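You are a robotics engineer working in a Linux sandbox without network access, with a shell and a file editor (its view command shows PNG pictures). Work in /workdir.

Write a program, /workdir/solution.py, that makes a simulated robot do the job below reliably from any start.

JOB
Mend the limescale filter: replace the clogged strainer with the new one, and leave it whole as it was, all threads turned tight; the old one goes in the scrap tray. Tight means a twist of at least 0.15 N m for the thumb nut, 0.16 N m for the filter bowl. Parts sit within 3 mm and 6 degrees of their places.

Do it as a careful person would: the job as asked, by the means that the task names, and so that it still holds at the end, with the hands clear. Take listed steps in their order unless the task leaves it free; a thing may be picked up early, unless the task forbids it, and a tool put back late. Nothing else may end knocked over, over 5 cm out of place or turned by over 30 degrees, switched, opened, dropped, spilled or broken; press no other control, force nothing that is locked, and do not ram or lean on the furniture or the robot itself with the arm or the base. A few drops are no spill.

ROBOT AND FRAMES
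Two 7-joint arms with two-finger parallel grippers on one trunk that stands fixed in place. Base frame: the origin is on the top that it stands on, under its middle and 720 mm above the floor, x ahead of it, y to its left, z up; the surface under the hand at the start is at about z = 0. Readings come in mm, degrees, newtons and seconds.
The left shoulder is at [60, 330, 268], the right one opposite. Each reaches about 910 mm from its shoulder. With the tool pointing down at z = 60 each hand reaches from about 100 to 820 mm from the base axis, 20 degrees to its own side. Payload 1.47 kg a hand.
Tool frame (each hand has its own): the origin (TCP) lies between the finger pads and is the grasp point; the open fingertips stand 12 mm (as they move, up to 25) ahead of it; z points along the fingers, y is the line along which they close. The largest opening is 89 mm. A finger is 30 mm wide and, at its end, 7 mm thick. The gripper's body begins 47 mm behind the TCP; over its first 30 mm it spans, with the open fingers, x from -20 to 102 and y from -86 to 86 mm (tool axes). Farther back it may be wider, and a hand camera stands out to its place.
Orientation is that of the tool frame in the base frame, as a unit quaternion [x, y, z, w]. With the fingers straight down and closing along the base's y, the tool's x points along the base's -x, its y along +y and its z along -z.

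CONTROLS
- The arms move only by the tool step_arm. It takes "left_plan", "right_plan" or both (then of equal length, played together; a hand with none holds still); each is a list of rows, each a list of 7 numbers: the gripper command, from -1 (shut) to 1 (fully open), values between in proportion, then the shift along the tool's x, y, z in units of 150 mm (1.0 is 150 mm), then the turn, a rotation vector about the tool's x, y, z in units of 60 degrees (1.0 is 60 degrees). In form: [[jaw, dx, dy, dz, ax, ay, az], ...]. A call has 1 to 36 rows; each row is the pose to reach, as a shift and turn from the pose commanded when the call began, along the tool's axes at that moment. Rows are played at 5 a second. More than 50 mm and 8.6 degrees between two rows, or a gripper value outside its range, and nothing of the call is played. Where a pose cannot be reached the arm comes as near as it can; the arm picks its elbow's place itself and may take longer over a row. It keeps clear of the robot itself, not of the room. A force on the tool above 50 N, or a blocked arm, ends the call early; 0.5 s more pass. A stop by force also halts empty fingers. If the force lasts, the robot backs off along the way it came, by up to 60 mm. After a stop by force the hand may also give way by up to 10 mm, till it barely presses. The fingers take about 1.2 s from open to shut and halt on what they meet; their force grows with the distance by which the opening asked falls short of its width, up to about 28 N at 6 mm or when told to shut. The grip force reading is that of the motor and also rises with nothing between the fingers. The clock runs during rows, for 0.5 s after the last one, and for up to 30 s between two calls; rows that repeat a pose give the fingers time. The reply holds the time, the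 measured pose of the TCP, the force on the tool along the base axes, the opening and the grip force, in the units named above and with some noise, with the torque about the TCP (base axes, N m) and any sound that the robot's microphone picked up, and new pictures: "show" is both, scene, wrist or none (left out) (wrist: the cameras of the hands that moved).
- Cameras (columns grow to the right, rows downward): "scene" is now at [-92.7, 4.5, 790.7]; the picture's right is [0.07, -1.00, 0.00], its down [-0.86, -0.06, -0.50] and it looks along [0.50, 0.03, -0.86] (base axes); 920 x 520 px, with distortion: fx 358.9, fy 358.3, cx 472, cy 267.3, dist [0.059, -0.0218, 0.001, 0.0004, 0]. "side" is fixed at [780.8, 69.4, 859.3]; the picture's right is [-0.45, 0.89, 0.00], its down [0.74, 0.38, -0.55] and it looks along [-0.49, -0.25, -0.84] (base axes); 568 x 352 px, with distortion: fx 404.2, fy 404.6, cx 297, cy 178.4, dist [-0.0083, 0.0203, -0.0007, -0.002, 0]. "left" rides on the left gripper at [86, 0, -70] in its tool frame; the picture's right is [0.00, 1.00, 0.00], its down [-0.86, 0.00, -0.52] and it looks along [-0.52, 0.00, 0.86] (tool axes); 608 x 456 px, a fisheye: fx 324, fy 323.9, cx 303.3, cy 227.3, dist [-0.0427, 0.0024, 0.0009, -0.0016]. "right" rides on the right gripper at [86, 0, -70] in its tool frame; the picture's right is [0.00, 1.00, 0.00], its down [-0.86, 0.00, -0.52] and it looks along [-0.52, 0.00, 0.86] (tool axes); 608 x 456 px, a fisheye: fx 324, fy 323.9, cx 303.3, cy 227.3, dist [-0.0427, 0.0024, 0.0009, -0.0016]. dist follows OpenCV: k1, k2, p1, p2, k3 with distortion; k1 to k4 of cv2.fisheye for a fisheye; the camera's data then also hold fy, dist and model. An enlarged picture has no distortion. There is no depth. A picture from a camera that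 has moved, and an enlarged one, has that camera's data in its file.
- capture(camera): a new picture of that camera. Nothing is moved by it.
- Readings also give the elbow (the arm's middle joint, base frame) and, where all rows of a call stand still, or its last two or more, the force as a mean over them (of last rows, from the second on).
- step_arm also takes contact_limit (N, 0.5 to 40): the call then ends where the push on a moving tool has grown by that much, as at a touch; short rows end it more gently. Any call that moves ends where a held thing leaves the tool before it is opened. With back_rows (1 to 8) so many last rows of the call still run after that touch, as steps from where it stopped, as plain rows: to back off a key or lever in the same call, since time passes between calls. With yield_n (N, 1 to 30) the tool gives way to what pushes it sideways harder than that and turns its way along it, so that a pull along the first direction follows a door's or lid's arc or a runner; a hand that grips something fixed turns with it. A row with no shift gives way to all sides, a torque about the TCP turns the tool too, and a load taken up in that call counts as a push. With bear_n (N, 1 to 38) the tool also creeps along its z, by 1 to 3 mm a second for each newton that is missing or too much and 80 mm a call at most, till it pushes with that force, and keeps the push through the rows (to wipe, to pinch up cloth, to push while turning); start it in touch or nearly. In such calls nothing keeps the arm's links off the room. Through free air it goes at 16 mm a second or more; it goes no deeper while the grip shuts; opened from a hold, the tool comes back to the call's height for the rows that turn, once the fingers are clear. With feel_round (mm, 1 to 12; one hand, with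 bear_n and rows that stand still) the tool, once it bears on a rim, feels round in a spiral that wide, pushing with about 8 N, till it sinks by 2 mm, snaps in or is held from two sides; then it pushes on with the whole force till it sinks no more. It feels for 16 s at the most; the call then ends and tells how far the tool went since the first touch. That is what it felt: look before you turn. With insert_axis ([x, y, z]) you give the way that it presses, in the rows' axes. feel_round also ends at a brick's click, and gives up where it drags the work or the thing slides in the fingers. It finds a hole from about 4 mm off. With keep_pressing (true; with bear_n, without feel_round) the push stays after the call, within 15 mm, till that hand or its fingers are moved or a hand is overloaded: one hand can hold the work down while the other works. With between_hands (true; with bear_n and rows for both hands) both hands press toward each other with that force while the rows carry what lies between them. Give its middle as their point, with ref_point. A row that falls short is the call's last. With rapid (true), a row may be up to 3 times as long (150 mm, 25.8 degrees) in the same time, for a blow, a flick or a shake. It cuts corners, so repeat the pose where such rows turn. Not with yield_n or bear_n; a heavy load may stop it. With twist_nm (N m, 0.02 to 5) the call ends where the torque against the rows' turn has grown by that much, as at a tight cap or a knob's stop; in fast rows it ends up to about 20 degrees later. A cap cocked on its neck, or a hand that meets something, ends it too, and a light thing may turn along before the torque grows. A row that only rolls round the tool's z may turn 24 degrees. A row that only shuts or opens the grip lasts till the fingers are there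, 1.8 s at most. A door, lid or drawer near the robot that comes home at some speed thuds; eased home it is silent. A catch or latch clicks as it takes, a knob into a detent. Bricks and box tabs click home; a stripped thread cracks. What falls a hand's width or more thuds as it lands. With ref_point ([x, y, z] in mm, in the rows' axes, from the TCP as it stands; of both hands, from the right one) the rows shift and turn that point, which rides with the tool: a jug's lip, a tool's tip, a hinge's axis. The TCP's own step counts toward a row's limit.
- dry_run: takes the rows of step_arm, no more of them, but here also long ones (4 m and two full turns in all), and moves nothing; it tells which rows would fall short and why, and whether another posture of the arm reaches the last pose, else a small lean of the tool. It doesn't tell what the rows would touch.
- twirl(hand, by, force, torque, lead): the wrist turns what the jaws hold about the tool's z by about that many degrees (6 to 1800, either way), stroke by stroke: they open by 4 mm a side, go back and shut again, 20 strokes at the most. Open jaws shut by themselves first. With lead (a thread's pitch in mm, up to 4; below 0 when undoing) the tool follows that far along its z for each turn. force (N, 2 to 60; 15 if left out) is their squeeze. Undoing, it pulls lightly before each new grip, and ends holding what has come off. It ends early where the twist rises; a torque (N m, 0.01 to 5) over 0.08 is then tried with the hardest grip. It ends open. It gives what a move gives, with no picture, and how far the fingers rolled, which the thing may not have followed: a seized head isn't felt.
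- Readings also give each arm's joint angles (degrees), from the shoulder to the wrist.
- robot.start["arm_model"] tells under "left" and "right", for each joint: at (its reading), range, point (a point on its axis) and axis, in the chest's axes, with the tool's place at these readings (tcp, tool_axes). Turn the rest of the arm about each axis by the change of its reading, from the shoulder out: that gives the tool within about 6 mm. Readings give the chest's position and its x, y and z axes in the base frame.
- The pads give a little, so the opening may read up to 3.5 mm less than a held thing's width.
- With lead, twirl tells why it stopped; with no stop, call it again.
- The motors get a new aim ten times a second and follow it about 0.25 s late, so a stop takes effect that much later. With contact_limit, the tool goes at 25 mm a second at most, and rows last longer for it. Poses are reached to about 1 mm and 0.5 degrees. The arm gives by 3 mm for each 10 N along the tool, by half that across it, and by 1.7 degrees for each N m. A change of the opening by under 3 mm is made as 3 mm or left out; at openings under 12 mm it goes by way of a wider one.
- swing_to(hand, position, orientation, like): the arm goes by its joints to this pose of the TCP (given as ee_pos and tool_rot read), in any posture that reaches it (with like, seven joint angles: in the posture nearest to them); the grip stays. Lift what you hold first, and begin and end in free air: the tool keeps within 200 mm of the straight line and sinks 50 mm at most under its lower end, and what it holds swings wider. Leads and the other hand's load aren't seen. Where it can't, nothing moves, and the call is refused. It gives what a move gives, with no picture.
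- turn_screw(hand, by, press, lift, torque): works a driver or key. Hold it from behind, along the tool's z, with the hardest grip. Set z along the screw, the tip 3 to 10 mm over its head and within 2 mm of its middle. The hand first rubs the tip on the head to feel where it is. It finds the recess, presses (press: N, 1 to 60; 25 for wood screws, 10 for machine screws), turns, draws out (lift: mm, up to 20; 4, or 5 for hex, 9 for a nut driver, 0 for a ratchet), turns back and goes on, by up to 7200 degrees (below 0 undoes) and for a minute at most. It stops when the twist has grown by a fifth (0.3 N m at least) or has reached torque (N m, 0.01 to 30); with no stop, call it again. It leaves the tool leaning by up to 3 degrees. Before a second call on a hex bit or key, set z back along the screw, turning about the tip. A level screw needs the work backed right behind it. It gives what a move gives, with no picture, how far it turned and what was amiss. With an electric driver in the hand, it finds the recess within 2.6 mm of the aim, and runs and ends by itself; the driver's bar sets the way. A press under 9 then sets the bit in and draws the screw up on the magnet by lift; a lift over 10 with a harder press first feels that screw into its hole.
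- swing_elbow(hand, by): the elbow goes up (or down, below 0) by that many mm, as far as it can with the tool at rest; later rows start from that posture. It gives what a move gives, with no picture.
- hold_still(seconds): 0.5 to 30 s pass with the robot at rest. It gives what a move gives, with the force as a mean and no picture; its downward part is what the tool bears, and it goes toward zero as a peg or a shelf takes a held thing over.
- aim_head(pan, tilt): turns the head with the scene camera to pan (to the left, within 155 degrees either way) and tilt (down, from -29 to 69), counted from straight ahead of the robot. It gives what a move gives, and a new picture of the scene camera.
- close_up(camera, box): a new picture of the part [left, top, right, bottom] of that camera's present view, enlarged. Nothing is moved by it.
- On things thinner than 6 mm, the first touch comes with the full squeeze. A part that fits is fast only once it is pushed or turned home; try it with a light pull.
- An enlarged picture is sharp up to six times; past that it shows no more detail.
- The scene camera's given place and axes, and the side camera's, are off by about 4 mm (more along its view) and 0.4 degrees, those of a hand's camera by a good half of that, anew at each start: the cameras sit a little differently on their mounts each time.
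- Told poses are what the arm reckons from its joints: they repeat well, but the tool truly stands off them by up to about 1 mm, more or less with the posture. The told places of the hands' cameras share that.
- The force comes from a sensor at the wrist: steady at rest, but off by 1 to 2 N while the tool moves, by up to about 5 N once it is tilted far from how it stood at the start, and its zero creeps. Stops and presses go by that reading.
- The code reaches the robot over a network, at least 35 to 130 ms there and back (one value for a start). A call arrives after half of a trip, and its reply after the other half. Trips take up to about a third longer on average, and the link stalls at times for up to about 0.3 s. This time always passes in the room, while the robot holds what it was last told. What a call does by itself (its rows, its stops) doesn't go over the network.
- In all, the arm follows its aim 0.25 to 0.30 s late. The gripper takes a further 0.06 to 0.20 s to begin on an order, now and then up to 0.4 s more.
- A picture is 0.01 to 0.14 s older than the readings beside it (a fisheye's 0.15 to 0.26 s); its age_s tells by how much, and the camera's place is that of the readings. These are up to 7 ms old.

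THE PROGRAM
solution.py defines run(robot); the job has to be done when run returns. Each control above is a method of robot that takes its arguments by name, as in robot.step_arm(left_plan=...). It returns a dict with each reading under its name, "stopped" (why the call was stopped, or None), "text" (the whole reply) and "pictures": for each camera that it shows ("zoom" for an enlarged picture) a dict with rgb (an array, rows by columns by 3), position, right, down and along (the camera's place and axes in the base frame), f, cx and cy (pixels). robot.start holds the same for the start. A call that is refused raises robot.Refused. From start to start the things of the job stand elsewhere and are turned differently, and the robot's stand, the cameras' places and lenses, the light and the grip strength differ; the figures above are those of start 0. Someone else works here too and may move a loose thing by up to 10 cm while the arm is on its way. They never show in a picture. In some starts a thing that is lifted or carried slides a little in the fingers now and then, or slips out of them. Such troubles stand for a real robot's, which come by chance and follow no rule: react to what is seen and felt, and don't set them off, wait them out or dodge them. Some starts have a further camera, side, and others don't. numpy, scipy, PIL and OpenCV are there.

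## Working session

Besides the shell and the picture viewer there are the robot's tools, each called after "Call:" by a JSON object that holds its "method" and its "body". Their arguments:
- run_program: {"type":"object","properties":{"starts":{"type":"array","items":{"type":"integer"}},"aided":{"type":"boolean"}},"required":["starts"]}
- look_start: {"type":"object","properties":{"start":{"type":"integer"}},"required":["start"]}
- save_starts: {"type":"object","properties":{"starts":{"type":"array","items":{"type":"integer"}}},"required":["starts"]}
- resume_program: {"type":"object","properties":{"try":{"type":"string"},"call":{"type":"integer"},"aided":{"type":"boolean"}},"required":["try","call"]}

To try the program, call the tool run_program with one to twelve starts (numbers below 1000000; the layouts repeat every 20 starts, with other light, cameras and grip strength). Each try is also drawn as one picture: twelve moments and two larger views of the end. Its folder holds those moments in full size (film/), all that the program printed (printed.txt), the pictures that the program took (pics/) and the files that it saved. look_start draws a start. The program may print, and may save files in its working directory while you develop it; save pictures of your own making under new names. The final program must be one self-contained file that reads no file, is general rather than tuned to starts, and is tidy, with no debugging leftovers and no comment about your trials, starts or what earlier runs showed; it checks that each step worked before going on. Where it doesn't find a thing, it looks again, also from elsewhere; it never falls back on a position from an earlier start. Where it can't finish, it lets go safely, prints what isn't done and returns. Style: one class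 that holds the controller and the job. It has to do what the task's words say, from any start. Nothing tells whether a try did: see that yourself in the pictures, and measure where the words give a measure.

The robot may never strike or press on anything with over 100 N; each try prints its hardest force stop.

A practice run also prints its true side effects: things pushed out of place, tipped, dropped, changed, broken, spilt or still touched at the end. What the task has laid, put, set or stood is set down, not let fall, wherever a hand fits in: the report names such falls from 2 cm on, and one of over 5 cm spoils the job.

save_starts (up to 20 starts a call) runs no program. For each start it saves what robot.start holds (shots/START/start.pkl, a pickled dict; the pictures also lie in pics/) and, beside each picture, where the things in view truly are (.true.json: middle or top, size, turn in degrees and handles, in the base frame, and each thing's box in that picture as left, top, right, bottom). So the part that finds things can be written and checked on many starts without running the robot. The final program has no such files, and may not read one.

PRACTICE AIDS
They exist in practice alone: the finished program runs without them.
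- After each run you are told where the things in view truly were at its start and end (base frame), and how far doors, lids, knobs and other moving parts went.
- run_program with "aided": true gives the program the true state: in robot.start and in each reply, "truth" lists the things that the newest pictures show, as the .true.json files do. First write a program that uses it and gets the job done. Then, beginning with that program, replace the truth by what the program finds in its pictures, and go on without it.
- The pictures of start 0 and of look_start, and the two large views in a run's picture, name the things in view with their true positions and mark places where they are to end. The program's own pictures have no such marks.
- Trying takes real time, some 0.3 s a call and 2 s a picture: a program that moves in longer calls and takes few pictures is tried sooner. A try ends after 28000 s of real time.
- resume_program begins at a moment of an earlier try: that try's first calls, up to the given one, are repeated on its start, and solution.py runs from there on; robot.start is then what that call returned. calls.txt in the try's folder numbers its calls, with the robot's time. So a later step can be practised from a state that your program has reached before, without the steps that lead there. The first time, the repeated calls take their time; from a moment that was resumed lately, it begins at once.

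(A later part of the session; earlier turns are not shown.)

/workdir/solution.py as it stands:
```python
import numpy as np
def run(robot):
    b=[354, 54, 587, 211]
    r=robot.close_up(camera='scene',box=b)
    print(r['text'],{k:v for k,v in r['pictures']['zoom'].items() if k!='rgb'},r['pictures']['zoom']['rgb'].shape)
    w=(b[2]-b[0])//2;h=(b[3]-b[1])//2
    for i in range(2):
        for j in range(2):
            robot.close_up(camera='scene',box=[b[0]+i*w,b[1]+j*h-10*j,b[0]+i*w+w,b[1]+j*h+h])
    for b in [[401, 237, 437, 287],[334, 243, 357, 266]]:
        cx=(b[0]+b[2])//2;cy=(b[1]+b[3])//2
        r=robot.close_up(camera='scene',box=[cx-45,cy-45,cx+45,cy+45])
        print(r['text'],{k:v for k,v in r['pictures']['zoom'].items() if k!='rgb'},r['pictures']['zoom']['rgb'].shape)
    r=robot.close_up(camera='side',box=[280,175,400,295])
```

Call:
{"method": "run_program", "body": {"starts": [8], "aided": true}}

```text
start 8: the program ran to its end; ended at 1 s after 8 calls; force stops 0; side effects: none; picture: runs/003_start8/film.png
truly, at the start (base frame, mm): filter head middle [231.0, 139.0, 60.0], turned -99.0 degrees; new strainer middle [261.0, 306.0, 16.0], turned -93.0 degrees; spacer disc middle [231.0, 139.0, 60.0], turned -99.0 degrees; carbon cartridge middle [231.0, 139.0, 75.0], turned -99.0 degrees; softener cartridge middle [231.0, 139.0, 97.0], turned -99.0 degrees; thumb nut middle [231.0, 139.0, 114.0], turned -99.0 degrees; filter bowl middle [231.0, 139.0, 84.0], turned -99.0 degrees; clogged strainer middle [231.0, 139.0, 45.0], turned -99.0 degrees; filter scrap tray top [274.0, -155.0, 5.0], turned -101.0 degrees; limescale filter leaflet middle [508.0, 77.0, 133.0], turned -85.0 degrees; spares tray middle [261.0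, 306.0, 8.0], turned -93.0 degrees; scrap tray middle [274.0, -155.0, 13.0], turned -101.0 degrees
truly, at the end (base frame, mm): filter head middle [231.0, 139.0, 60.0], turned -99.0 degrees; new strainer middle [261.0, 306.0, 16.0], turned -93.0 degrees; spacer disc middle [231.0, 139.0, 60.0], turned -99.0 degrees; carbon cartridge middle [231.0, 139.0, 75.0], turned -99.0 degrees; softener cartridge middle [231.0, 139.0, 97.0], turned -99.0 degrees; thumb nut middle [231.0, 139.0, 114.0], turned -99.0 degrees; filter bowl middle [231.0, 139.0, 84.0], turned -99.0 degrees; clogged strainer middle [231.0, 139.0, 45.0], turned -99.0 degrees; filter scrap tray top [274.0, -155.0, 5.0], turned -101.0 degrees; limescale filter leaflet middle [508.0, 77.0, 133.0], turned -85.0 degrees; spares tray middle [261.0, 306.0, 8.0], turned -93.0 degrees; scrap tray middle [274.0, -155.0, 13.0], turned -101.0 degrees
3.34 times; it has an f, cx and cy of its own {'position': array([-98.6,   7.2, 785.1]), 'right': array([ 0.1158, -0.9933,  0.    ]), 'down': array([-0.8972, -0.1046, -0.4291]), 'along': array([ 0.4262,  0.0497, -0.9033]), 'f': 1391.6, 'cx': 464.9, 'cy': 704.9, 'age_s': 0.023} (518, 920, 3)
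5.75 times; it has an f, cx and cy of its own {'position': array([-98.6,   7.2, 785.1]), 'right': array([ 0.1158, -0.9933,  0.    ]), 'down': array([-0.8972, -0.1046, -0.4291]), 'along': array([ 0.4262,  0.0497, -0.9033]), 'f': 2393.6, 'cx': 763.6, 'cy': 289.2, 'age_s': 0.046} (518, 920, 3)
5.76 times; it has an f, cx and cy of its own {'position': array([-98.6,   7.2, 785.1]), 'right': array([ 0.1158, -0.9933,  0.    ]), 'down': array([-0.8972, -0.1046, -0.4291]), 'along': array([ 0.4262,  0.0497, -0.9033]), 'f': 2397.9, 'cx': 1185.9, 'cy': 335.2, 'age_s': 0.04} (518, 920, 3)
```

```bash
cd /workdir; ls runs/003_start8 runs/003_start8/pics; cat runs/003_start8/calls.txt; cat > /tmp/mont.py <<'E'
import cv2,numpy as np,sys
out=sys.argv[1];cols=int(sys.argv[2]);sc=float(sys.argv[3])
ims=[]
for f in sys.argv[4:]:
    im=cv2.resize(cv2.imread(f),None,fx=sc,fy=sc,interpolation=cv2.INTER_AREA if sc<1 else cv2.INTER_CUBIC)
    cv2.putText(im,f.split('/')[-1][:-4],(4,14),0,0.45,(0,0,255),1);ims.append(im)
H=max(i.shape[0] for i in ims);W=max(i.shape[1] for i in ims)
ims=[cv2.copyMakeBorder(i,0,H-i.shape[0],0,W-i.shape[1],cv2.BORDER_CONSTANT) for i in ims]
while len(ims)%cols: ims.append(ims[0]*0)
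cv2.imwrite(out,np.vstack([np.hstack(ims[i:i+cols]) for i in range(0,len(ims),cols)]))
E
python3 /tmp/mont.py v/a.png 2 0.9 $(ls runs/003_start8/pics/*zoom*.png)
```

```text
runs/003_start8:
calls.txt
film
film.png
pics
printed.txt
solution.py

runs/003_start8/pics:
000_left.json
000_left.png
000_right.json
000_right.png
000_scene.json
000_scene.png
000_side.json
000_side.png
001_zoom.json
001_zoom.png
002_zoom.json
002_zoom.png
003_zoom.json
003_zoom.png
004_zoom.json
004_zoom.png
005_zoom.json
005_zoom.png
006_zoom.json
006_zoom.png
007_zoom.json
007_zoom.png
008_zoom.json
008_zoom.png
1 0.1 s close_up
2 0.2 s close_up
3 0.3 s close_up
4 0.3 s close_up
5 0.4 s close_up
6 0.5 s close_up
7 0.5 s close_up
8 0.6 s close_up
```

View /workdir/v/a.png

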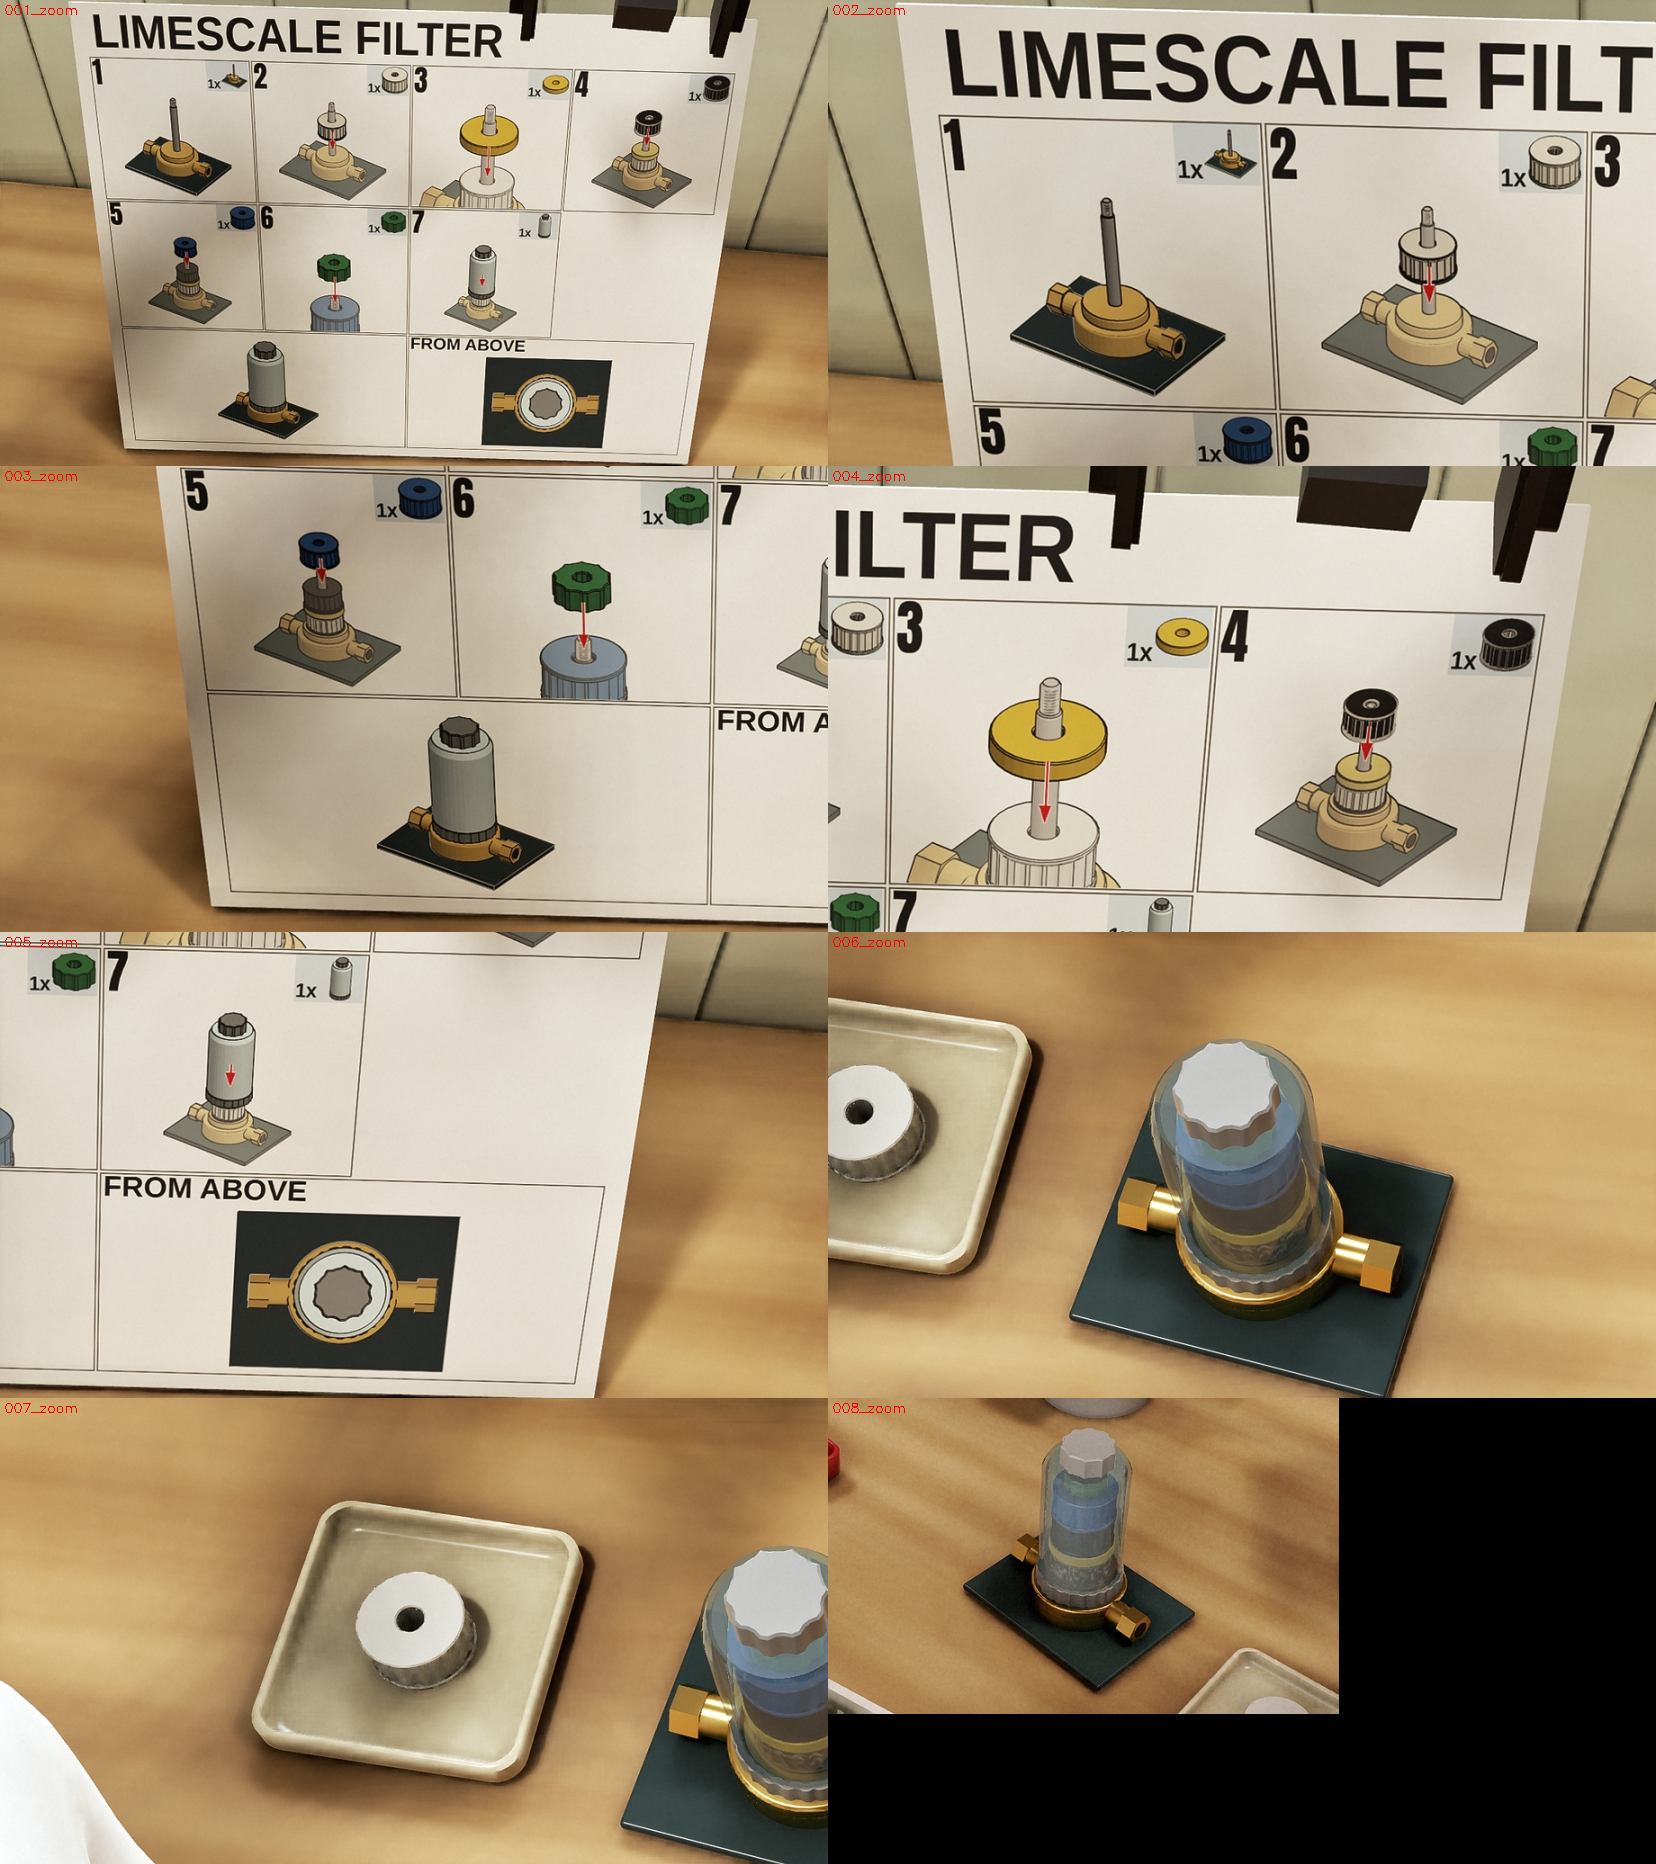

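```bash
cd /workdir; mkdir -p dev; cat > dev/base.py <<'E'
import numpy as np
from scipy.spatial.transform import Rotation as Rot
def down(phi,tilt=0):
    return Rot.from_euler('z',phi+180,degrees=True).as_matrix()@np.diag([-1.,1,-1])@Rot.from_euler('y',tilt,degrees=True).as_matrix()
class B:
    def __init__(s,robot):
        s.r=robot; s.st=dict(robot.start); s.jaw={'left':1,'right':1}
    def call(s,name,**k):
        r=getattr(s.r,name)(**k); s.st.update(r); return r
    def pos(s,h): return np.array(s.st[h+'_ee_pos'])
    def rot(s,h): return Rot.from_quat(s.st[h+'_tool_rot']).as_matrix()
    def T(s,n):
        for t in s.st['truth']:
            if t['name']==n: return t
    def tr(s,*ns):
        for n in ns:
            t=s.T(n); print('   T',n,t and (t['centre'],t['yaw'],t['tilt']))
    def rep(s,h,tag=''):
        print(tag,'t',s.st['time'],s.st[h+'_ee_pos'],'F',s.st[h+'_contact_force'],'M',s.st[h+'_moment'],'gap',s.st[h+'_finger_gap'],s.st[h+'_grasp_force'],'q',s.st[h+'_joint angles'],s.st['stopped'])
    def move(s,h,p,R=None,step=40,hold=1,**k):
        p0,R0=s.pos(h),s.rot(h)
        R=R0 if R is None else R
        d=R0.T@(np.array(p,float)-p0); w=Rot.from_matrix(R0.T@R).as_rotvec(degrees=True)
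        n=int(max(1,np.ceil(np.linalg.norm(d)/step),np.ceil(np.linalg.norm(w)/8)))
        rows=[[s.jaw[h],*(d*min(1,i/n)/150),*(w*min(1,i/n)/60)] for i in range(1,n+1+hold)]
        return s.call('step_arm',**{h+'_plan':[[float(v) for v in r] for r in rows]},**k)
    def grip(s,h,w):
        s.jaw[h]=float(np.clip(w/89*2-1,-1,1))
        return s.call('step_arm',**{h+'_plan':[[s.jaw[h],0,0,0,0,0,0]]*3})
    def zoom(s,cam,P,half):
        import cv2
        c=s.r.start['pictures'][cam] if cam in s.r.start['pictures'] else s.call('capture',camera=cam)['pictures'][cam]
        s.r.start['pictures'][cam]=c
        if cam in('left','right'):
            R=s.rot(cam); o=s.pos(cam)+R@[86,0,-70]; A=np.array([[0,1,0],[-.8567,0,-.5158],[-.5158,0,.8567]])@R.T
        else: o=c['position'];A=np.array([c['right'],c['down'],c['along']])
        v=A@(np.array(P)-o); xy=v[:2]/v[2]
        if c['model']=='fisheye':
            r=np.linalg.norm(xy)+1e-9;th=np.arctan(r);xy=xy/r*th*(1+c['dist'][0]*th*th)
        u=xy*c['f']+[c['cx'],c['cy']]
        H,W=c['rgb'].shape[:2]
        return s.call('close_up',camera=cam,box=[int(max(0,u[0]-half*4/3)),int(max(0,u[1]-half)),int(min(W,u[0]+half*4/3)),int(min(H,u[1]+half))])
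E
cat dev/base.py > solution.py; cat >> solution.py <<'E'
def run(robot):
    b=B(robot); h='right'
    F=np.array(b.T('filter head')['centre'][:2])
    b.move('left',[300,400,370],down(150)); b.rep('left')
    b.move(h,[*F,300],down(-110)); b.rep(h)
    b.move(h,[*F,200],down(-60)); b.rep(h)
    b.call('capture',camera=h); r=b.zoom(h,[*F,142],60); print(r['text'],{k:v for k,v in r['pictures']['zoom'].items() if k!='rgb'})
    b.zoom('side',[*F,220],45); b.zoom('scene',[*F,220],55)
    b.move(h,[*F,200],down(30)); b.rep(h)
    b.zoom(h,[*F,142],60)
    b.grip(h,55);b.rep(h)
    b.zoom('side',[*F,220],45); b.zoom('scene',[*F,220],55)
    b.move(h,[*F,154],down(30)); b.rep(h)
    b.move(h,[*F,154],down(30)); b.rep(h)
    b.grip(h,0);b.rep(h)
    b.call('capture',camera=h);b.zoom('scene',[*F,140],45)
    for i in range(8):
        r=b.call('twirl',hand=h,by=-180,force=25,lead=-2,torque=0.6); print(r['text'] if i<1 else [l for l in r['text'].split('\n') if not l.startswith(('left','right','chest','head','time'))]); b.rep(h); b.tr('filter bowl','filter head')
        if i==0: print({k:v for k,v in r.items() if k not in('text','truth')})
        if r[h+'_grasp_force']>5: break
    b.call('capture',camera=h);b.zoom('scene',[*F,100],45)
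E
```

```text
(no output)
```

Call:
{"method": "run_program", "body": {"starts": [0], "aided": true}}

```text
start 0: the program ran to its end; ended at 202 s after 27 calls; force stops 0; side effects: none; picture: runs/004_start0/film.png
truly, at the start (base frame, mm): filter head middle [406.0, -92.0, 60.0], turned -91.0 degrees; new strainer middle [365.0, 209.0, 16.0], turned -69.0 degrees; spacer disc middle [406.0, -92.0, 60.0], turned -91.0 degrees; carbon cartridge middle [406.0, -92.0, 75.0], turned -91.0 degrees; softener cartridge middle [406.0, -92.0, 97.0], turned -91.0 degrees; thumb nut middle [406.0, -92.0, 114.0], turned -91.0 degrees; filter bowl middle [406.0, -92.0, 84.0], turned -91.0 degrees; clogged strainer middle [406.0, -92.0, 45.0], turned -91.0 degrees; filter scrap tray top [339.0, -243.0, 5.0], turned -90.0 degrees; scrap tray middle [339.0, -243.0, 13.0], turned -90.0 degrees; spares tray middle [365.0, 209.0, 8.0], turned -69.0 degrees; limescale filter leaflet middle [610.0, 1.0, 133.0], turned -89.0 degrees; wet flannel middle [497.0, -730.0, 55.0], its own corners [[624.0, -712.0, 43.0], [536.0, -707.0, 43.0], [351.0, -761.0, 43.0], [543.0, -823.0, 44.0]], 49% lying open
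truly, at the end (base frame, mm): filter head middle [410.0, -91.0, 60.0], turned -74.0 degrees; new strainer middle [365.0, 209.0, 16.0], turned -69.0 degrees; spacer disc middle [410.0, -91.0, 60.0], turned -74.0 degrees; carbon cartridge middle [410.0, -91.0, 75.0], turned -74.0 degrees; softener cartridge middle [410.0, -91.0, 97.0], turned -74.0 degrees; thumb nut middle [410.0, -91.0, 114.0], turned -74.0 degrees; filter bowl middle [410.0, -91.0, 90.0], turned 88.0 degrees; clogged strainer middle [410.0, -91.0, 45.0], turned -74.0 degrees; filter scrap tray top [339.0, -243.0, 5.0], turned -90.0 degrees; scrap tray middle [339.0, -243.0, 13.0], turned -90.0 degrees; limescale filter leaflet middle [610.0, 1.0, 133.0], turned -89.0 degrees; spares tray middle [365.0, 209.0, 8.0], turned -69.0 degrees
01, -0.01], 'right_finger_gap': 52.3, 'right_grasp_force': 0.0, 'right_joint angles': [-5.4, -4.8, 39.5, 133.8, 3.9, 50.4, 1.4], 'right_elbow': [79.0, -298.0, 563.2], 'chest position': [0.0, -0.1, 268.0], 'chest axes': [[1.0, 0.0, 0.0], [0.0, 1.0, 0.0], [0.0, 0.0, 1.0]], 'head pan, tilt': [3.8, 59.9], 'fingers rolled': -180.0, 'strokes': 3, 'pictures': {}}
['fingers rolled: -180.0', 'strokes: 3']
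 t 63.8 [405.9, -91.7, 156.2] F [-0.2, 0.1, -0.1] M [-0.02, -0.03, 0.0] gap 52.3 0.1 q [0.5, -4.3, 33.8, 133.4, 2.7, 50.9, 2.2] None
   T filter bowl ([406.0, -92.0, 86.0], -91.0, 0)
   T filter head ([406.0, -92.0, 60.0], -91.0, 0)
['fingers rolled: -180.0', 'strokes: 3']
 t 87.2 [406.1, -91.3, 157.8] F [-0.3, 0.3, 0.1] M [-0.05, -0.04, 0.0] gap 52.3 0.0 q [4.6, -4.2, 30.1, 133.2, 1.3, 51.2, 3.3] None
   T filter bowl ([406.0, -92.0, 87.0], 89.0, 0)
   T filter head ([406.0, -92.0, 60.0], -91.0, 0)
['fingers rolled: -180.0', 'strokes: 3']
 t 110.3 [405.9, -91.2, 159.0] F [-0.2, 0.1, -0.1] M [-0.03, -0.03, 0.0] gap 52.3 0.0 q [7.6, -4.2, 27.6, 133.1, 0.0, 51.4, 4.4] None
   T filter bowl ([406.0, -92.0, 88.0], -90.0, 0)
   T filter head ([406.0, -92.0, 60.0], -91.0, 0)
['fingers rolled: -180.0', 'strokes: 3']
 t 134.1 [405.3, -91.2, 159.7] F [-0.2, 0.2, -0.1] M [-0.02, -0.03, -0.01] gap 53.5 0.1 q [9.7, -4.3, 25.9, 133.1, -1.2, 51.4, 5.9] None
   T filter bowl ([406.0, -92.0, 89.0], 90.0, 0)
   T filter head ([406.0, -92.0, 60.0], -91.0, 0)
['fingers rolled: -180.0', 'strokes: 3']
 t 159.2 [405.8, -91.3, 160.4] F [-0.1, 0.0, 0.2] M [-0.01, -0.01, 0.0] gap 53.5 0.0 q [11.9, -4.4, 23.8, 133.2, -1.5, 51.3, 6.0] None
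   T filter bowl ([406.0, -93.0, 90.0], -88.0, 0)
   T filter head ([406.0, -92.0, 60.0], -91.0, 0)
['fingers rolled: -160.0', 'strokes: 4', 'stopped: the twist at the wrist rose to the torque asked for']
 t 189.2 [405.3, -90.8, 163.0] F [0.2, 0.1, 0.2] M [0.0, 0.04, 0.0] gap 53.5 0.0 q [12.7, -4.5, 23.2, 132.9, -2.0, 52.0, 15.7] the twist at the wrist rose to the torque asked for
   T filter bowl ([409.0, -91.0, 90.0], 87.0, 0)
   T filter head ([409.0, -91.0, 60.0], -79.0, 0)
['fingers rolled: -2.0', 'strokes: 2', 'stopped: the twist at the wrist rose to the torque asked for']
 t 202.2 [405.9, -92.2, 163.0] F [-0.2, -0.1, 0.3] M [0.03, -0.03, 0.0] gap 53.5 0.0 q [13.2, -4.5, 22.3, 132.8, -1.5, 52.1, 4.2] the twist at the wrist rose to the torque asked for
   T filter bowl ([410.0, -91.0, 90.0], 88.0, 0)
   T filter head ([410.0, -91.0, 60.0], -74.0, 0)
```

```bash
cd /workdir; cut -c1-260 runs/004_start0/printed.txt | head -36; cat runs/004_start0/calls.txt | tr '\n' ';'; ls runs/004_start0/pics/*.png; python3 /tmp/mont.py v/a.png 3 0.7 $(ls runs/004_start0/pics/*.png | grep -v 000_)
```

```text
 t 2.6 [300.3, 400.7, 369.7] F [-0.3, 0.0, -0.1] M [0.0, -0.05, 0.0] gap 88.8 0.0 q [69.7, -71.0, -33.9, 125.1, -36.3, 116.9, -171.3] None
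 t 5.2 [405.5, -92.1, 300.3] F [0.1, -0.2, -0.2] M [0.03, 0.02, 0.0] gap 88.8 0.1 q [-36.6, -26.3, 59.1, 116.2, 22.7, 78.9, 125.0] None
 t 7.5 [406.5, -92.1, 199.8] F [0.0, 0.0, 0.0] M [-0.01, -0.01, 0.0] gap 88.8 0.1 q [-29.0, -15.9, 60.1, 129.7, 15.8, 59.1, 82.1] None
3.63 times; it has an f, cx and cy of its own {'position': array([ 449.7, -166.4,  270.7]), 'right': array([-0.8692, -0.4945, -0.0025]), 'down': array([-0.4247,  0.744 ,  0.5159]), 'along': array([-0.2532,  0.4494, -0.8567]), 'f': 1176.2, 'cx': 300.9, 'cy': 23
 t 11.0 [406.6, -91.6, 199.6] F [0.1, 0.2, -0.1] M [-0.02, 0.01, 0.0] gap 88.8 0.1 q [-13.5, -10.7, 46.0, 129.7, 9.4, 58.2, -3.4] None
 t 12.8 [406.7, -92.1, 199.7] F [-0.1, 0.0, 0.0] M [0.0, -0.02, 0.0] gap 54.7 0.0 q [-13.5, -10.8, 45.9, 129.8, 9.4, 58.2, -3.4] None
 t 14.1 [405.2, -91.5, 154.1] F [0.0, 0.0, 0.0] M [0.0, 0.0, 0.0] gap 54.7 0.0 q [-13.6, -6.0, 47.7, 134.4, 5.9, 49.6, 0.2] None
 t 15.1 [406.4, -92.5, 154.3] F [-0.1, -0.1, -0.3] M [0.0, -0.01, 0.0] gap 54.7 0.1 q [-13.7, -5.9, 47.5, 134.4, 5.8, 49.6, 0.1] None
 t 16.9 [406.1, -91.9, 154.5] F [-0.4, 0.2, 0.2] M [0.0, -0.01, 0.04] gap 35.3 28.0 q [-13.7, -5.4, 47.7, 133.9, 5.2, 50.1, 0.2] None
time: 40.4
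left_ee_pos: [300.3, 400.1, 370.0]
left_tool_rot: [0.26, 0.966, 0.001, 0.001]
left_contact_force: [-0.2, 0.0, -0.2]
left_mean force: [-0.24, 0.12, -0.12]
left_moment: [0.0, -0.04, -0.01]
left_finger_gap: 88.8
left_grasp_force: 0.1
left_joint angles: [69.7, -70.9, -33.8, 125.1, -36.3, 116.9, -171.2]
left_elbow: [-4.0, 585.9, 405.0]
right_ee_pos: [405.7, -92.2, 154.8]
right_tool_rot: [0.966, 0.26, -0.003, 0.001]
right_contact_force: [0.0, -0.1, -0.1]
right_mean force: [0.06, -0.03, -0.12]
right_moment: [0.01, 0.01, -0.01]
right_finger_gap: 52.3
right_grasp_force: 0.0
right_joint angles: [-5.4, -4.8, 39.5, 133.8, 3.9, 50.4, 1.4]
right_elbow: [79.0, -298.0, 563.2]
chest position: [0.0, -0.1, 268.0]
chest axes: [[1.0, 0.0, 0.0], [0.0, 1.0, 0.0], [0.0, 0.0, 1.0]]
head pan, tilt: [3.8, 59.9]
fingers rolled: -180.0
strokes: 3
 t 40.4 [405.7, -92.2, 154.8] F [0.0, -0.1, -0.1] M [0.01, 0.01, -0.01] gap 52.3 0.0 q [-5.4, -4.8, 39.5, 133.8, 3.9, 50.4, 1.4] None
   T filter bowl ([406.0, -92.0, 85.0], 89.0, 0)
   T filter head ([406.0, -92.0, 60.0], -91.0, 0)
1 2.6 s step_arm;2 5.2 s step_arm;3 7.5 s step_arm;4 7.5 s capture;5 7.7 s close_up;6 7.8 s close_up;7 7.8 s close_up;8 11.0 s step_arm;9 11.1 s close_up;10 12.8 s step_arm;11 12.9 s close_up;12 12.9 s close_up;13 14.1 s step_arm;14 15.1 s step_arm;15 16.9 s step_arm;16 16.9 s capture;17 17.0 s close_up;18 40.4 s twirl;19 63.8 s twirl;20 87.2 s twirl;21 110.3 s twirl;22 134.1 s twirl;23 159.2 s twirl;24 189.2 s twirl;25 202.2 s twirl;26 202.3 s capture;27 202.4 s close_up;runs/004_start0/pics/000_left.png
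runs/004_start0/pics/000_right.png
runs/004_start0/pics/000_scene.png
runs/004_start0/pics/000_side.png
runs/004_start0/pics/005_right.png
runs/004_start0/pics/006_zoom.png
runs/004_start0/pics/007_zoom.png
runs/004_start0/pics/008_zoom.png
runs/004_start0/pics/011_zoom.png
runs/004_start0/pics/013_zoom.png
runs/004_start0/pics/014_zoom.png
runs/004_start0/pics/019_right.png
runs/004_start0/pics/020_zoom.png
runs/004_start0/pics/037_right.png
runs/004_start0/pics/038_zoom.png
```

View /workdir/v/a.png

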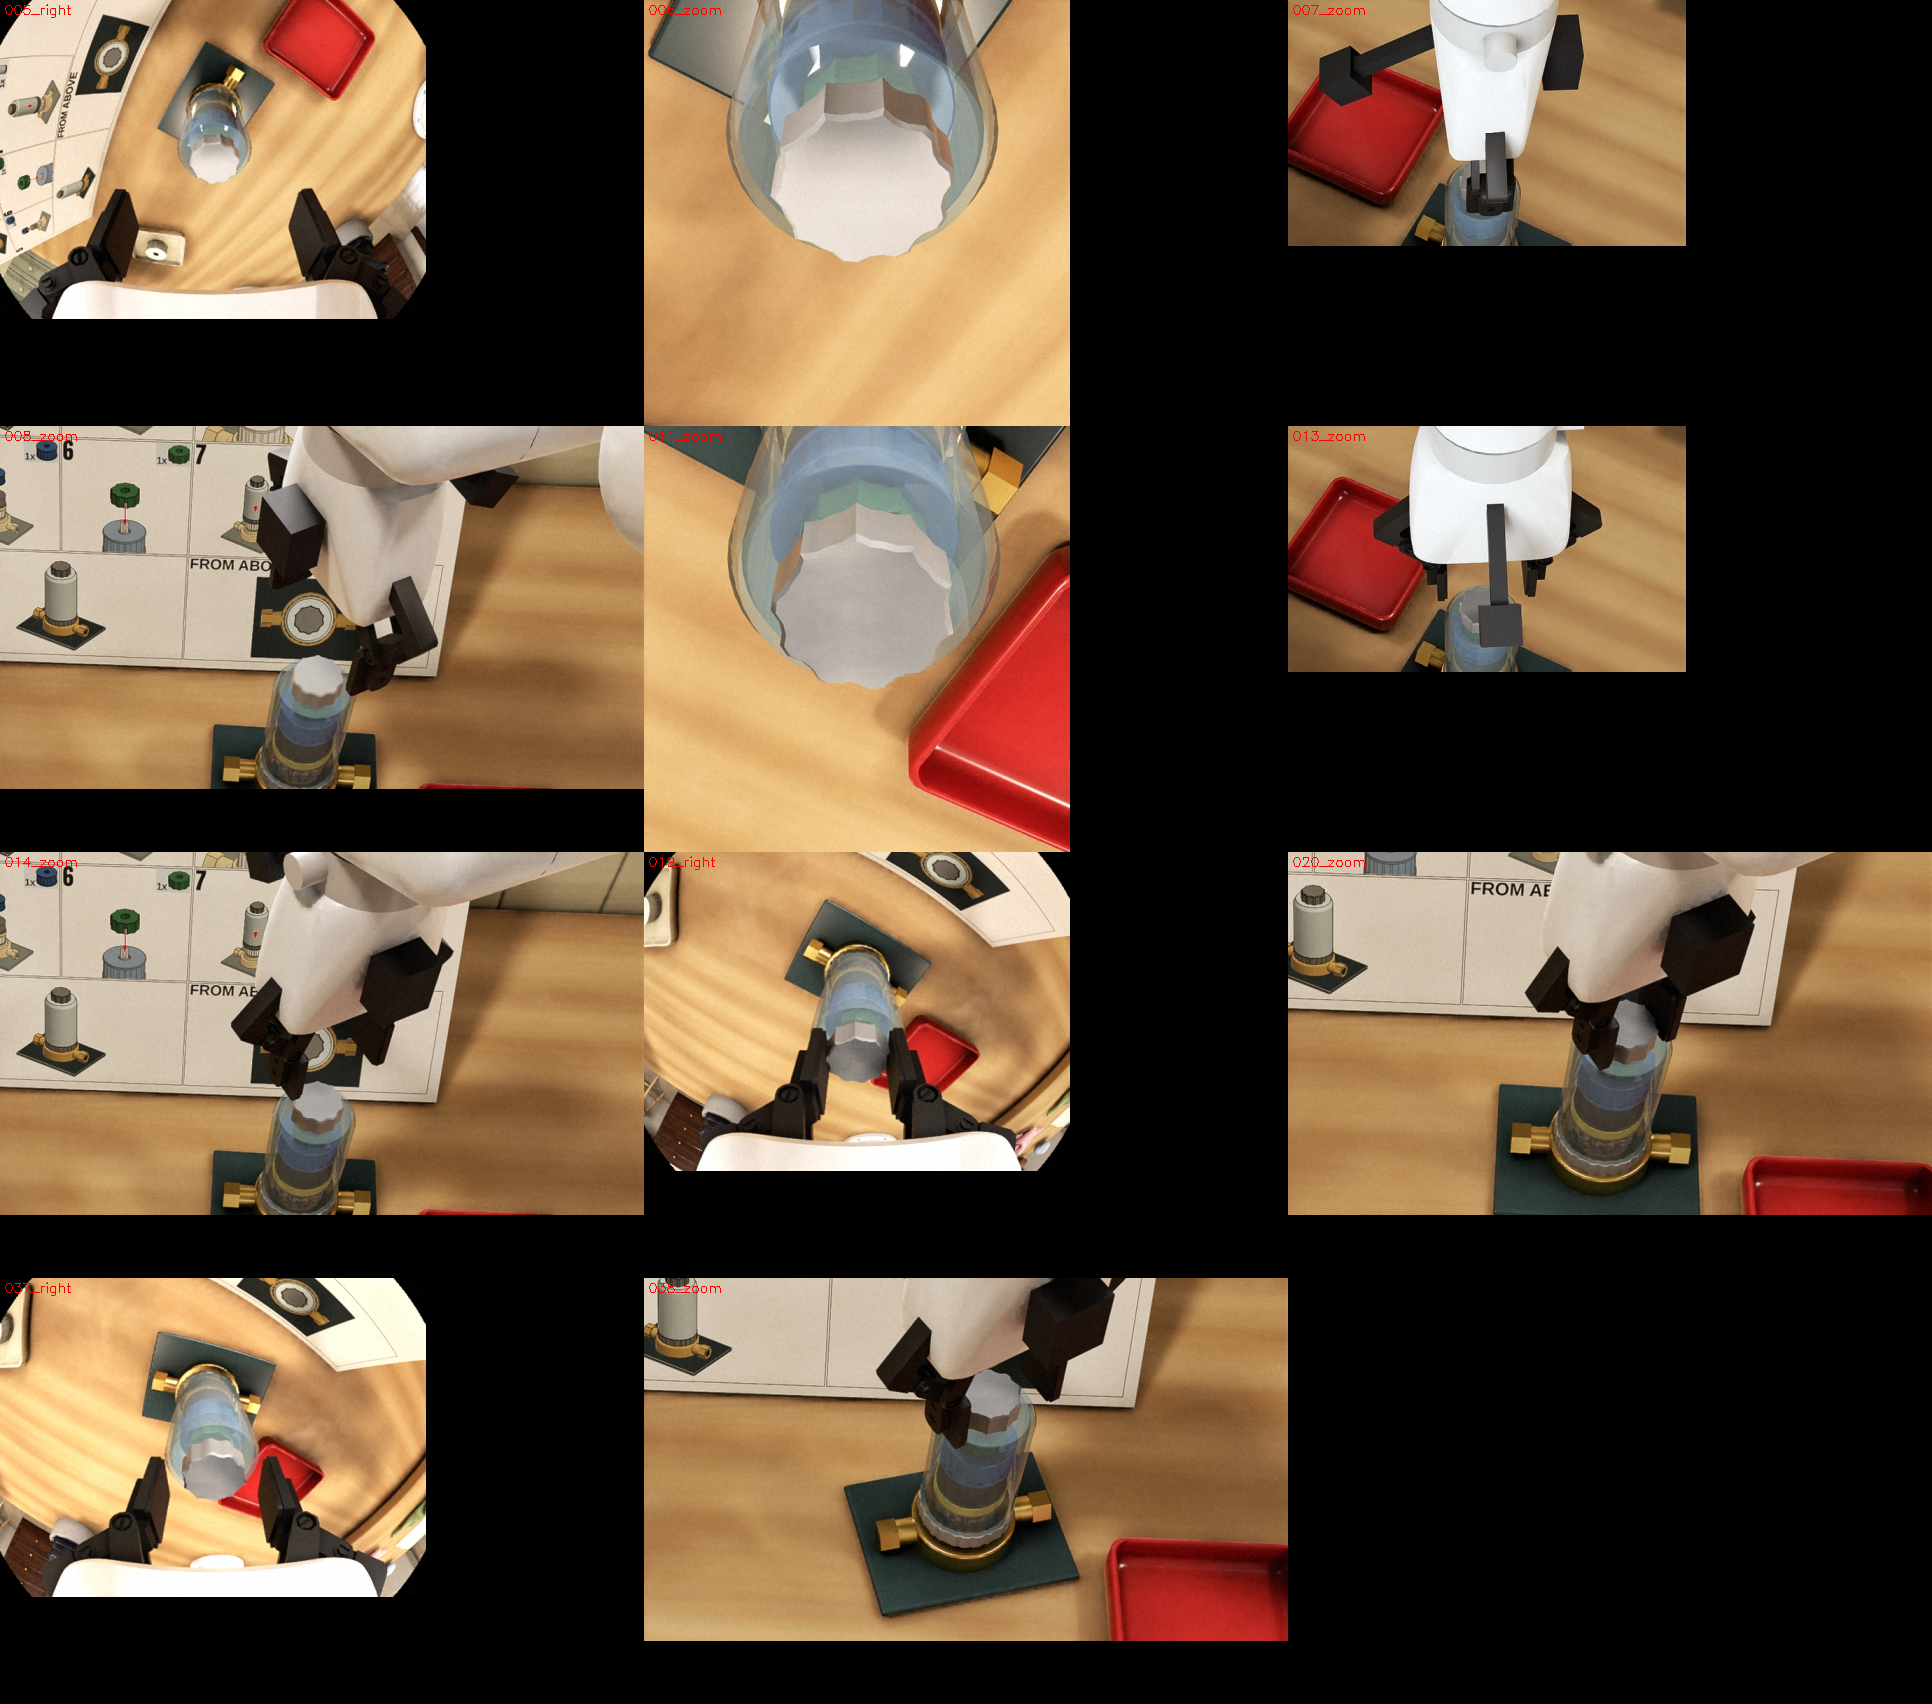

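```bash
cd /workdir; cat >> dev/base.py <<'E'
    def roll(s,h,deg,dz=0,step=24,hold=0,dxy=(0,0),**k):
        n=int(np.ceil(abs(deg)/step))
        rows=[[s.jaw[h],dxy[0]*min(1,i/n)/150,dxy[1]*min(1,i/n)/150,dz*min(1,i/n)/150,0,0,deg*min(1,i/n)/60] for i in range(1,n+1+hold)]
        return s.call('step_arm',**{h+'_plan':[[float(v) for v in r] for r in rows]},**k)
    def extra(s,r):
        return [l for l in r['text'].split('\n') if not l.startswith(('left','right','chest','head','time'))]
E
cat dev/base.py > solution.py; cat >> solution.py <<'E'
def run(robot):
    b=B(robot); h='right'
    F=np.array([406,-92.])
    b.rep(h)
    b.move(h,[*F,158],down(-90),step=10); b.rep(h)
    b.move(h,[*F,158],down(-90),step=10); b.rep(h)
    b.grip(h,0);b.rep(h);b.tr('filter bowl','filter head')
    for i in range(7):
        r=b.roll(h,-40,dz=-0.22,hold=2,twist_nm=0.2); b.rep(h,'roll'); print(b.extra(r),r.get('right_mean force')); b.tr('filter bowl','filter head')
        p=b.pos(h)
        r=b.move(h,p+[0,0,4],step=0.7,contact_limit=4,hold=0); b.rep(h,'pull'); print(b.extra(r)); b.tr('filter bowl','filter head')
        if not r['stopped']:
            r=b.call('hold_still',seconds=0.5); print(r['right_mean force'])
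            if r['right_mean force'][2]>-4: break
        b.move(h,p);b.rep(h,'back')
E
```

```text
(no output)
```

Call:
{"method": "resume_program", "body": {"try": "runs/004_start0", "call": 22, "aided": true}}

```text
start 0: the program ran to its end; ended at 160 s after 18 calls; force stops 0; side effects: filter bowl is still touched; picture: runs/005_start0/film.png
truly, at the start (base frame, mm): filter head middle [406.0, -92.0, 60.0], turned -91.0 degrees; new strainer middle [365.0, 209.0, 16.0], turned -69.0 degrees; spacer disc middle [406.0, -92.0, 60.0], turned -91.0 degrees; carbon cartridge middle [406.0, -92.0, 75.0], turned -91.0 degrees; softener cartridge middle [406.0, -92.0, 97.0], turned -91.0 degrees; thumb nut middle [406.0, -92.0, 114.0], turned -91.0 degrees; filter bowl middle [406.0, -92.0, 84.0], turned -91.0 degrees; clogged strainer middle [406.0, -92.0, 45.0], turned -91.0 degrees; filter scrap tray top [339.0, -243.0, 5.0], turned -90.0 degrees; scrap tray middle [339.0, -243.0, 13.0], turned -90.0 degrees; spares tray middle [365.0, 209.0, 8.0], turned -69.0 degrees; limescale filter leaflet middle [610.0, 1.0, 133.0], turned -89.0 degrees; wet flannel middle [497.0, -730.0, 55.0], its own corners [[624.0, -712.0, 43.0], [536.0, -707.0, 43.0], [351.0, -761.0, 43.0], [543.0, -823.0, 44.0]], 49% lying open
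truly, at the end (base frame, mm): filter head middle [406.0, -92.0, 60.0], turned -91.0 degrees; new strainer middle [365.0, 209.0, 16.0], turned -69.0 degrees; spacer disc middle [406.0, -92.0, 60.0], turned -91.0 degrees; carbon cartridge middle [406.0, -92.0, 75.0], turned -91.0 degrees; softener cartridge middle [406.0, -92.0, 97.0], turned -91.0 degrees; thumb nut middle [406.0, -92.0, 114.0], turned -91.0 degrees; filter bowl middle [406.0, -92.0, 94.0], turned -70.0 degrees; clogged strainer middle [406.0, -92.0, 45.0], turned -91.0 degrees; filter scrap tray top [339.0, -243.0, 5.0], turned -90.0 degrees; scrap tray middle [339.0, -243.0, 13.0], turned -90.0 degrees; limescale filter leaflet middle [610.0, 1.0, 133.0], turned -89.0 degrees; spares tray middle [365.0, 209.0, 8.0], turned -69.0 degrees
24.7, 134.3, 2.8, 49.9, 42.7] None
roll t 150.1 [405.7, -92.0, 158.7] F [-0.5, -1.7, 0.3] M [0.3, 0.06, 0.03] gap 35.5 27.9 q [11.5, -4.8, 22.6, 134.1, 2.7, 50.2, 2.7] None
[] [-0.59, -1.58, 0.3]
   T filter bowl ([406.0, -92.0, 90.0], -150.0, 0)
   T filter head ([406.0, -92.0, 60.0], -91.0, 0)
pull t 151.5 [405.7, -92.1, 158.7] F [-0.3, -0.7, -0.4] M [0.02, -0.01, 0.0] gap 35.5 27.5 q [11.5, -4.8, 22.6, 134.1, 2.7, 50.2, 2.7] stopped in row 4 (right hand): the force on the tool changed by as much as was asked; the commanded pose now lies on the row's line, as far along as the tool got
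["stopped in row 4 (right hand): the force on the tool changed by as much as was asked; the commanded pose now lies on the row's line, as far along as the tool got"]
   T filter bowl ([406.0, -92.0, 90.0], -150.0, 0)
   T filter head ([406.0, -92.0, 60.0], -91.0, 0)
back t 152.4 [405.7, -92.1, 158.7] F [-0.2, -0.5, -0.3] M [0.03, 0.0, 0.01] gap 35.5 27.7 q [11.5, -4.8, 22.6, 134.1, 2.7, 50.2, 2.7] None
roll t 153.8 [405.9, -92.2, 159.0] F [1.0, -0.4, 0.4] M [0.0, 0.29, 0.03] gap 35.5 28.2 q [13.5, -4.6, 20.7, 133.9, 2.5, 50.5, -37.6] None
[] [0.77, -0.42, 0.34]
   T filter bowl ([406.0, -92.0, 90.0], -110.0, 0)
   T filter head ([406.0, -92.0, 60.0], -91.0, 0)
pull t 155.2 [405.9, -92.2, 159.0] F [0.4, 0.0, -0.3] M [-0.01, 0.03, -0.01] gap 35.5 28.2 q [13.5, -4.6, 20.7, 133.9, 2.5, 50.4, -37.6] stopped in row 4 (right hand): the force on the tool changed by as much as was asked; the commanded pose now lies on the row's line, as far along as the tool got
["stopped in row 4 (right hand): the force on the tool changed by as much as was asked; the commanded pose now lies on the row's line, as far along as the tool got"]
   T filter bowl ([406.0, -92.0, 90.0], -110.0, 0)
   T filter head ([406.0, -92.0, 60.0], -91.0, 0)
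back t 156.1 [405.9, -92.1, 159.0] F [0.5, -0.4, 0.3] M [0.21, 0.31, -0.02] gap 35.5 27.8 q [13.5, -4.6, 20.7, 133.8, 2.4, 50.5, -37.4] None
roll t 157.5 [405.5, -91.8, 159.2] F [0.2, -0.3, 0.0] M [-0.01, 0.01, 0.0] gap 35.5 27.4 q [15.5, -4.7, 18.9, 134.0, 2.0, 50.3, -77.0] None
[] [-0.11, -0.21, 0.27]
   T filter bowl ([406.0, -92.0, 90.0], -70.0, 0)
   T filter head ([406.0, -92.0, 60.0], -91.0, 0)
pull t 159.2 [405.6, -92.0, 162.8] F [-0.3, 0.1, -0.7] M [-0.01, -0.04, 0.0] gap 35.5 27.9 q [15.5, -5.0, 18.8, 133.7, 2.2, 50.9, -77.1] None
[]
   T filter bowl ([406.0, -92.0, 94.0], -70.0, 0)
   T filter head ([406.0, -92.0, 60.0], -91.0, 0)
[-0.27, 0.09, -0.68]
```

```bash
cd /workdir; grep -v '^\["stopped\|filter head' runs/005_start0/printed.txt | cut -c1-190 | head -24
```

```text
 t 134.1 [405.4, -91.2, 159.6] F [-0.2, 0.2, -0.1] M [-0.02, -0.03, -0.01] gap 53.5 0.1 q [9.7, -4.3, 25.9, 133.1, -1.2, 51.4, 5.9] None
 t 138.1 [406.2, -91.8, 158.5] F [-0.3, 0.1, 0.0] M [-0.02, -0.04, 0.0] gap 88.3 0.1 q [5.3, -4.7, 28.8, 133.7, 3.0, 50.6, 122.1] None
 t 139.1 [406.0, -91.7, 157.3] F [-0.2, 0.1, 0.0] M [-0.01, -0.03, 0.0] gap 88.3 0.1 q [5.4, -4.9, 28.9, 134.2, 2.8, 49.8, 122.3] None
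 t 141.2 [405.7, -91.8, 158.2] F [0.1, 0.1, 0.3] M [-0.01, -0.02, 0.01] gap 35.5 27.8 q [5.4, -5.0, 28.9, 134.2, 2.9, 49.9, 122.7] None
   T filter bowl ([406.0, -92.0, 89.0], 90.0, 0)
roll t 142.6 [405.5, -92.0, 158.4] F [-0.4, -0.4, 0.4] M [-0.01, -0.05, 0.03] gap 35.5 27.9 q [7.5, -5.0, 26.7, 134.2, 3.0, 49.9, 82.5] None
[] [-0.3, -0.34, 0.44]
   T filter bowl ([406.0, -92.0, 89.0], 130.0, 0)
pull t 144.1 [405.5, -92.0, 158.4] F [-0.1, 0.0, -0.1] M [-0.02, -0.02, 0.02] gap 35.5 27.5 q [7.5, -5.0, 26.7, 134.2, 3.0, 49.9, 82.6] stopped in row 5 (right hand): the force on the tool c
   T filter bowl ([406.0, -92.0, 89.0], 130.0, 0)
back t 145.0 [405.5, -92.0, 158.4] F [0.0, -0.1, 0.0] M [0.0, -0.03, 0.02] gap 35.5 27.7 q [7.5, -5.0, 26.7, 134.2, 3.0, 49.9, 82.6] None
roll t 146.4 [405.4, -92.1, 158.6] F [-0.8, -1.4, 0.4] M [0.28, -0.01, 0.03] gap 35.5 27.7 q [9.6, -4.9, 24.7, 134.2, 2.8, 50.0, 42.6] None
[] [-0.76, -1.21, 0.48]
   T filter bowl ([406.0, -92.0, 90.0], 170.0, 0)
pull t 147.8 [405.4, -92.1, 158.6] F [-0.5, -0.7, 0.0] M [0.02, -0.01, -0.01] gap 35.5 27.6 q [9.6, -5.0, 24.7, 134.3, 2.8, 49.9, 42.7] stopped in row 4 (right hand): the force on the tool c
   T filter bowl ([406.0, -92.0, 90.0], 170.0, 0)
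back t 148.7 [405.4, -92.1, 158.6] F [-0.3, -0.4, 0.1] M [0.01, -0.02, -0.01] gap 35.5 27.9 q [9.6, -5.0, 24.7, 134.3, 2.8, 49.9, 42.7] None
roll t 150.1 [405.7, -92.0, 158.7] F [-0.5, -1.7, 0.3] M [0.3, 0.06, 0.03] gap 35.5 27.9 q [11.5, -4.8, 22.6, 134.1, 2.7, 50.2, 2.7] None
[] [-0.59, -1.58, 0.3]
   T filter bowl ([406.0, -92.0, 90.0], -150.0, 0)
pull t 151.5 [405.7, -92.1, 158.7] F [-0.3, -0.7, -0.4] M [0.02, -0.01, 0.0] gap 35.5 27.5 q [11.5, -4.8, 22.6, 134.1, 2.7, 50.2, 2.7] stopped in row 4 (right hand): the force on the tool ch
   T filter bowl ([406.0, -92.0, 90.0], -150.0, 0)
back t 152.4 [405.7, -92.1, 158.7] F [-0.2, -0.5, -0.3] M [0.03, 0.0, 0.01] gap 35.5 27.7 q [11.5, -4.8, 22.6, 134.1, 2.7, 50.2, 2.7] None
roll t 153.8 [405.9, -92.2, 159.0] F [1.0, -0.4, 0.4] M [0.0, 0.29, 0.03] gap 35.5 28.2 q [13.5, -4.6, 20.7, 133.9, 2.5, 50.5, -37.6] None
```

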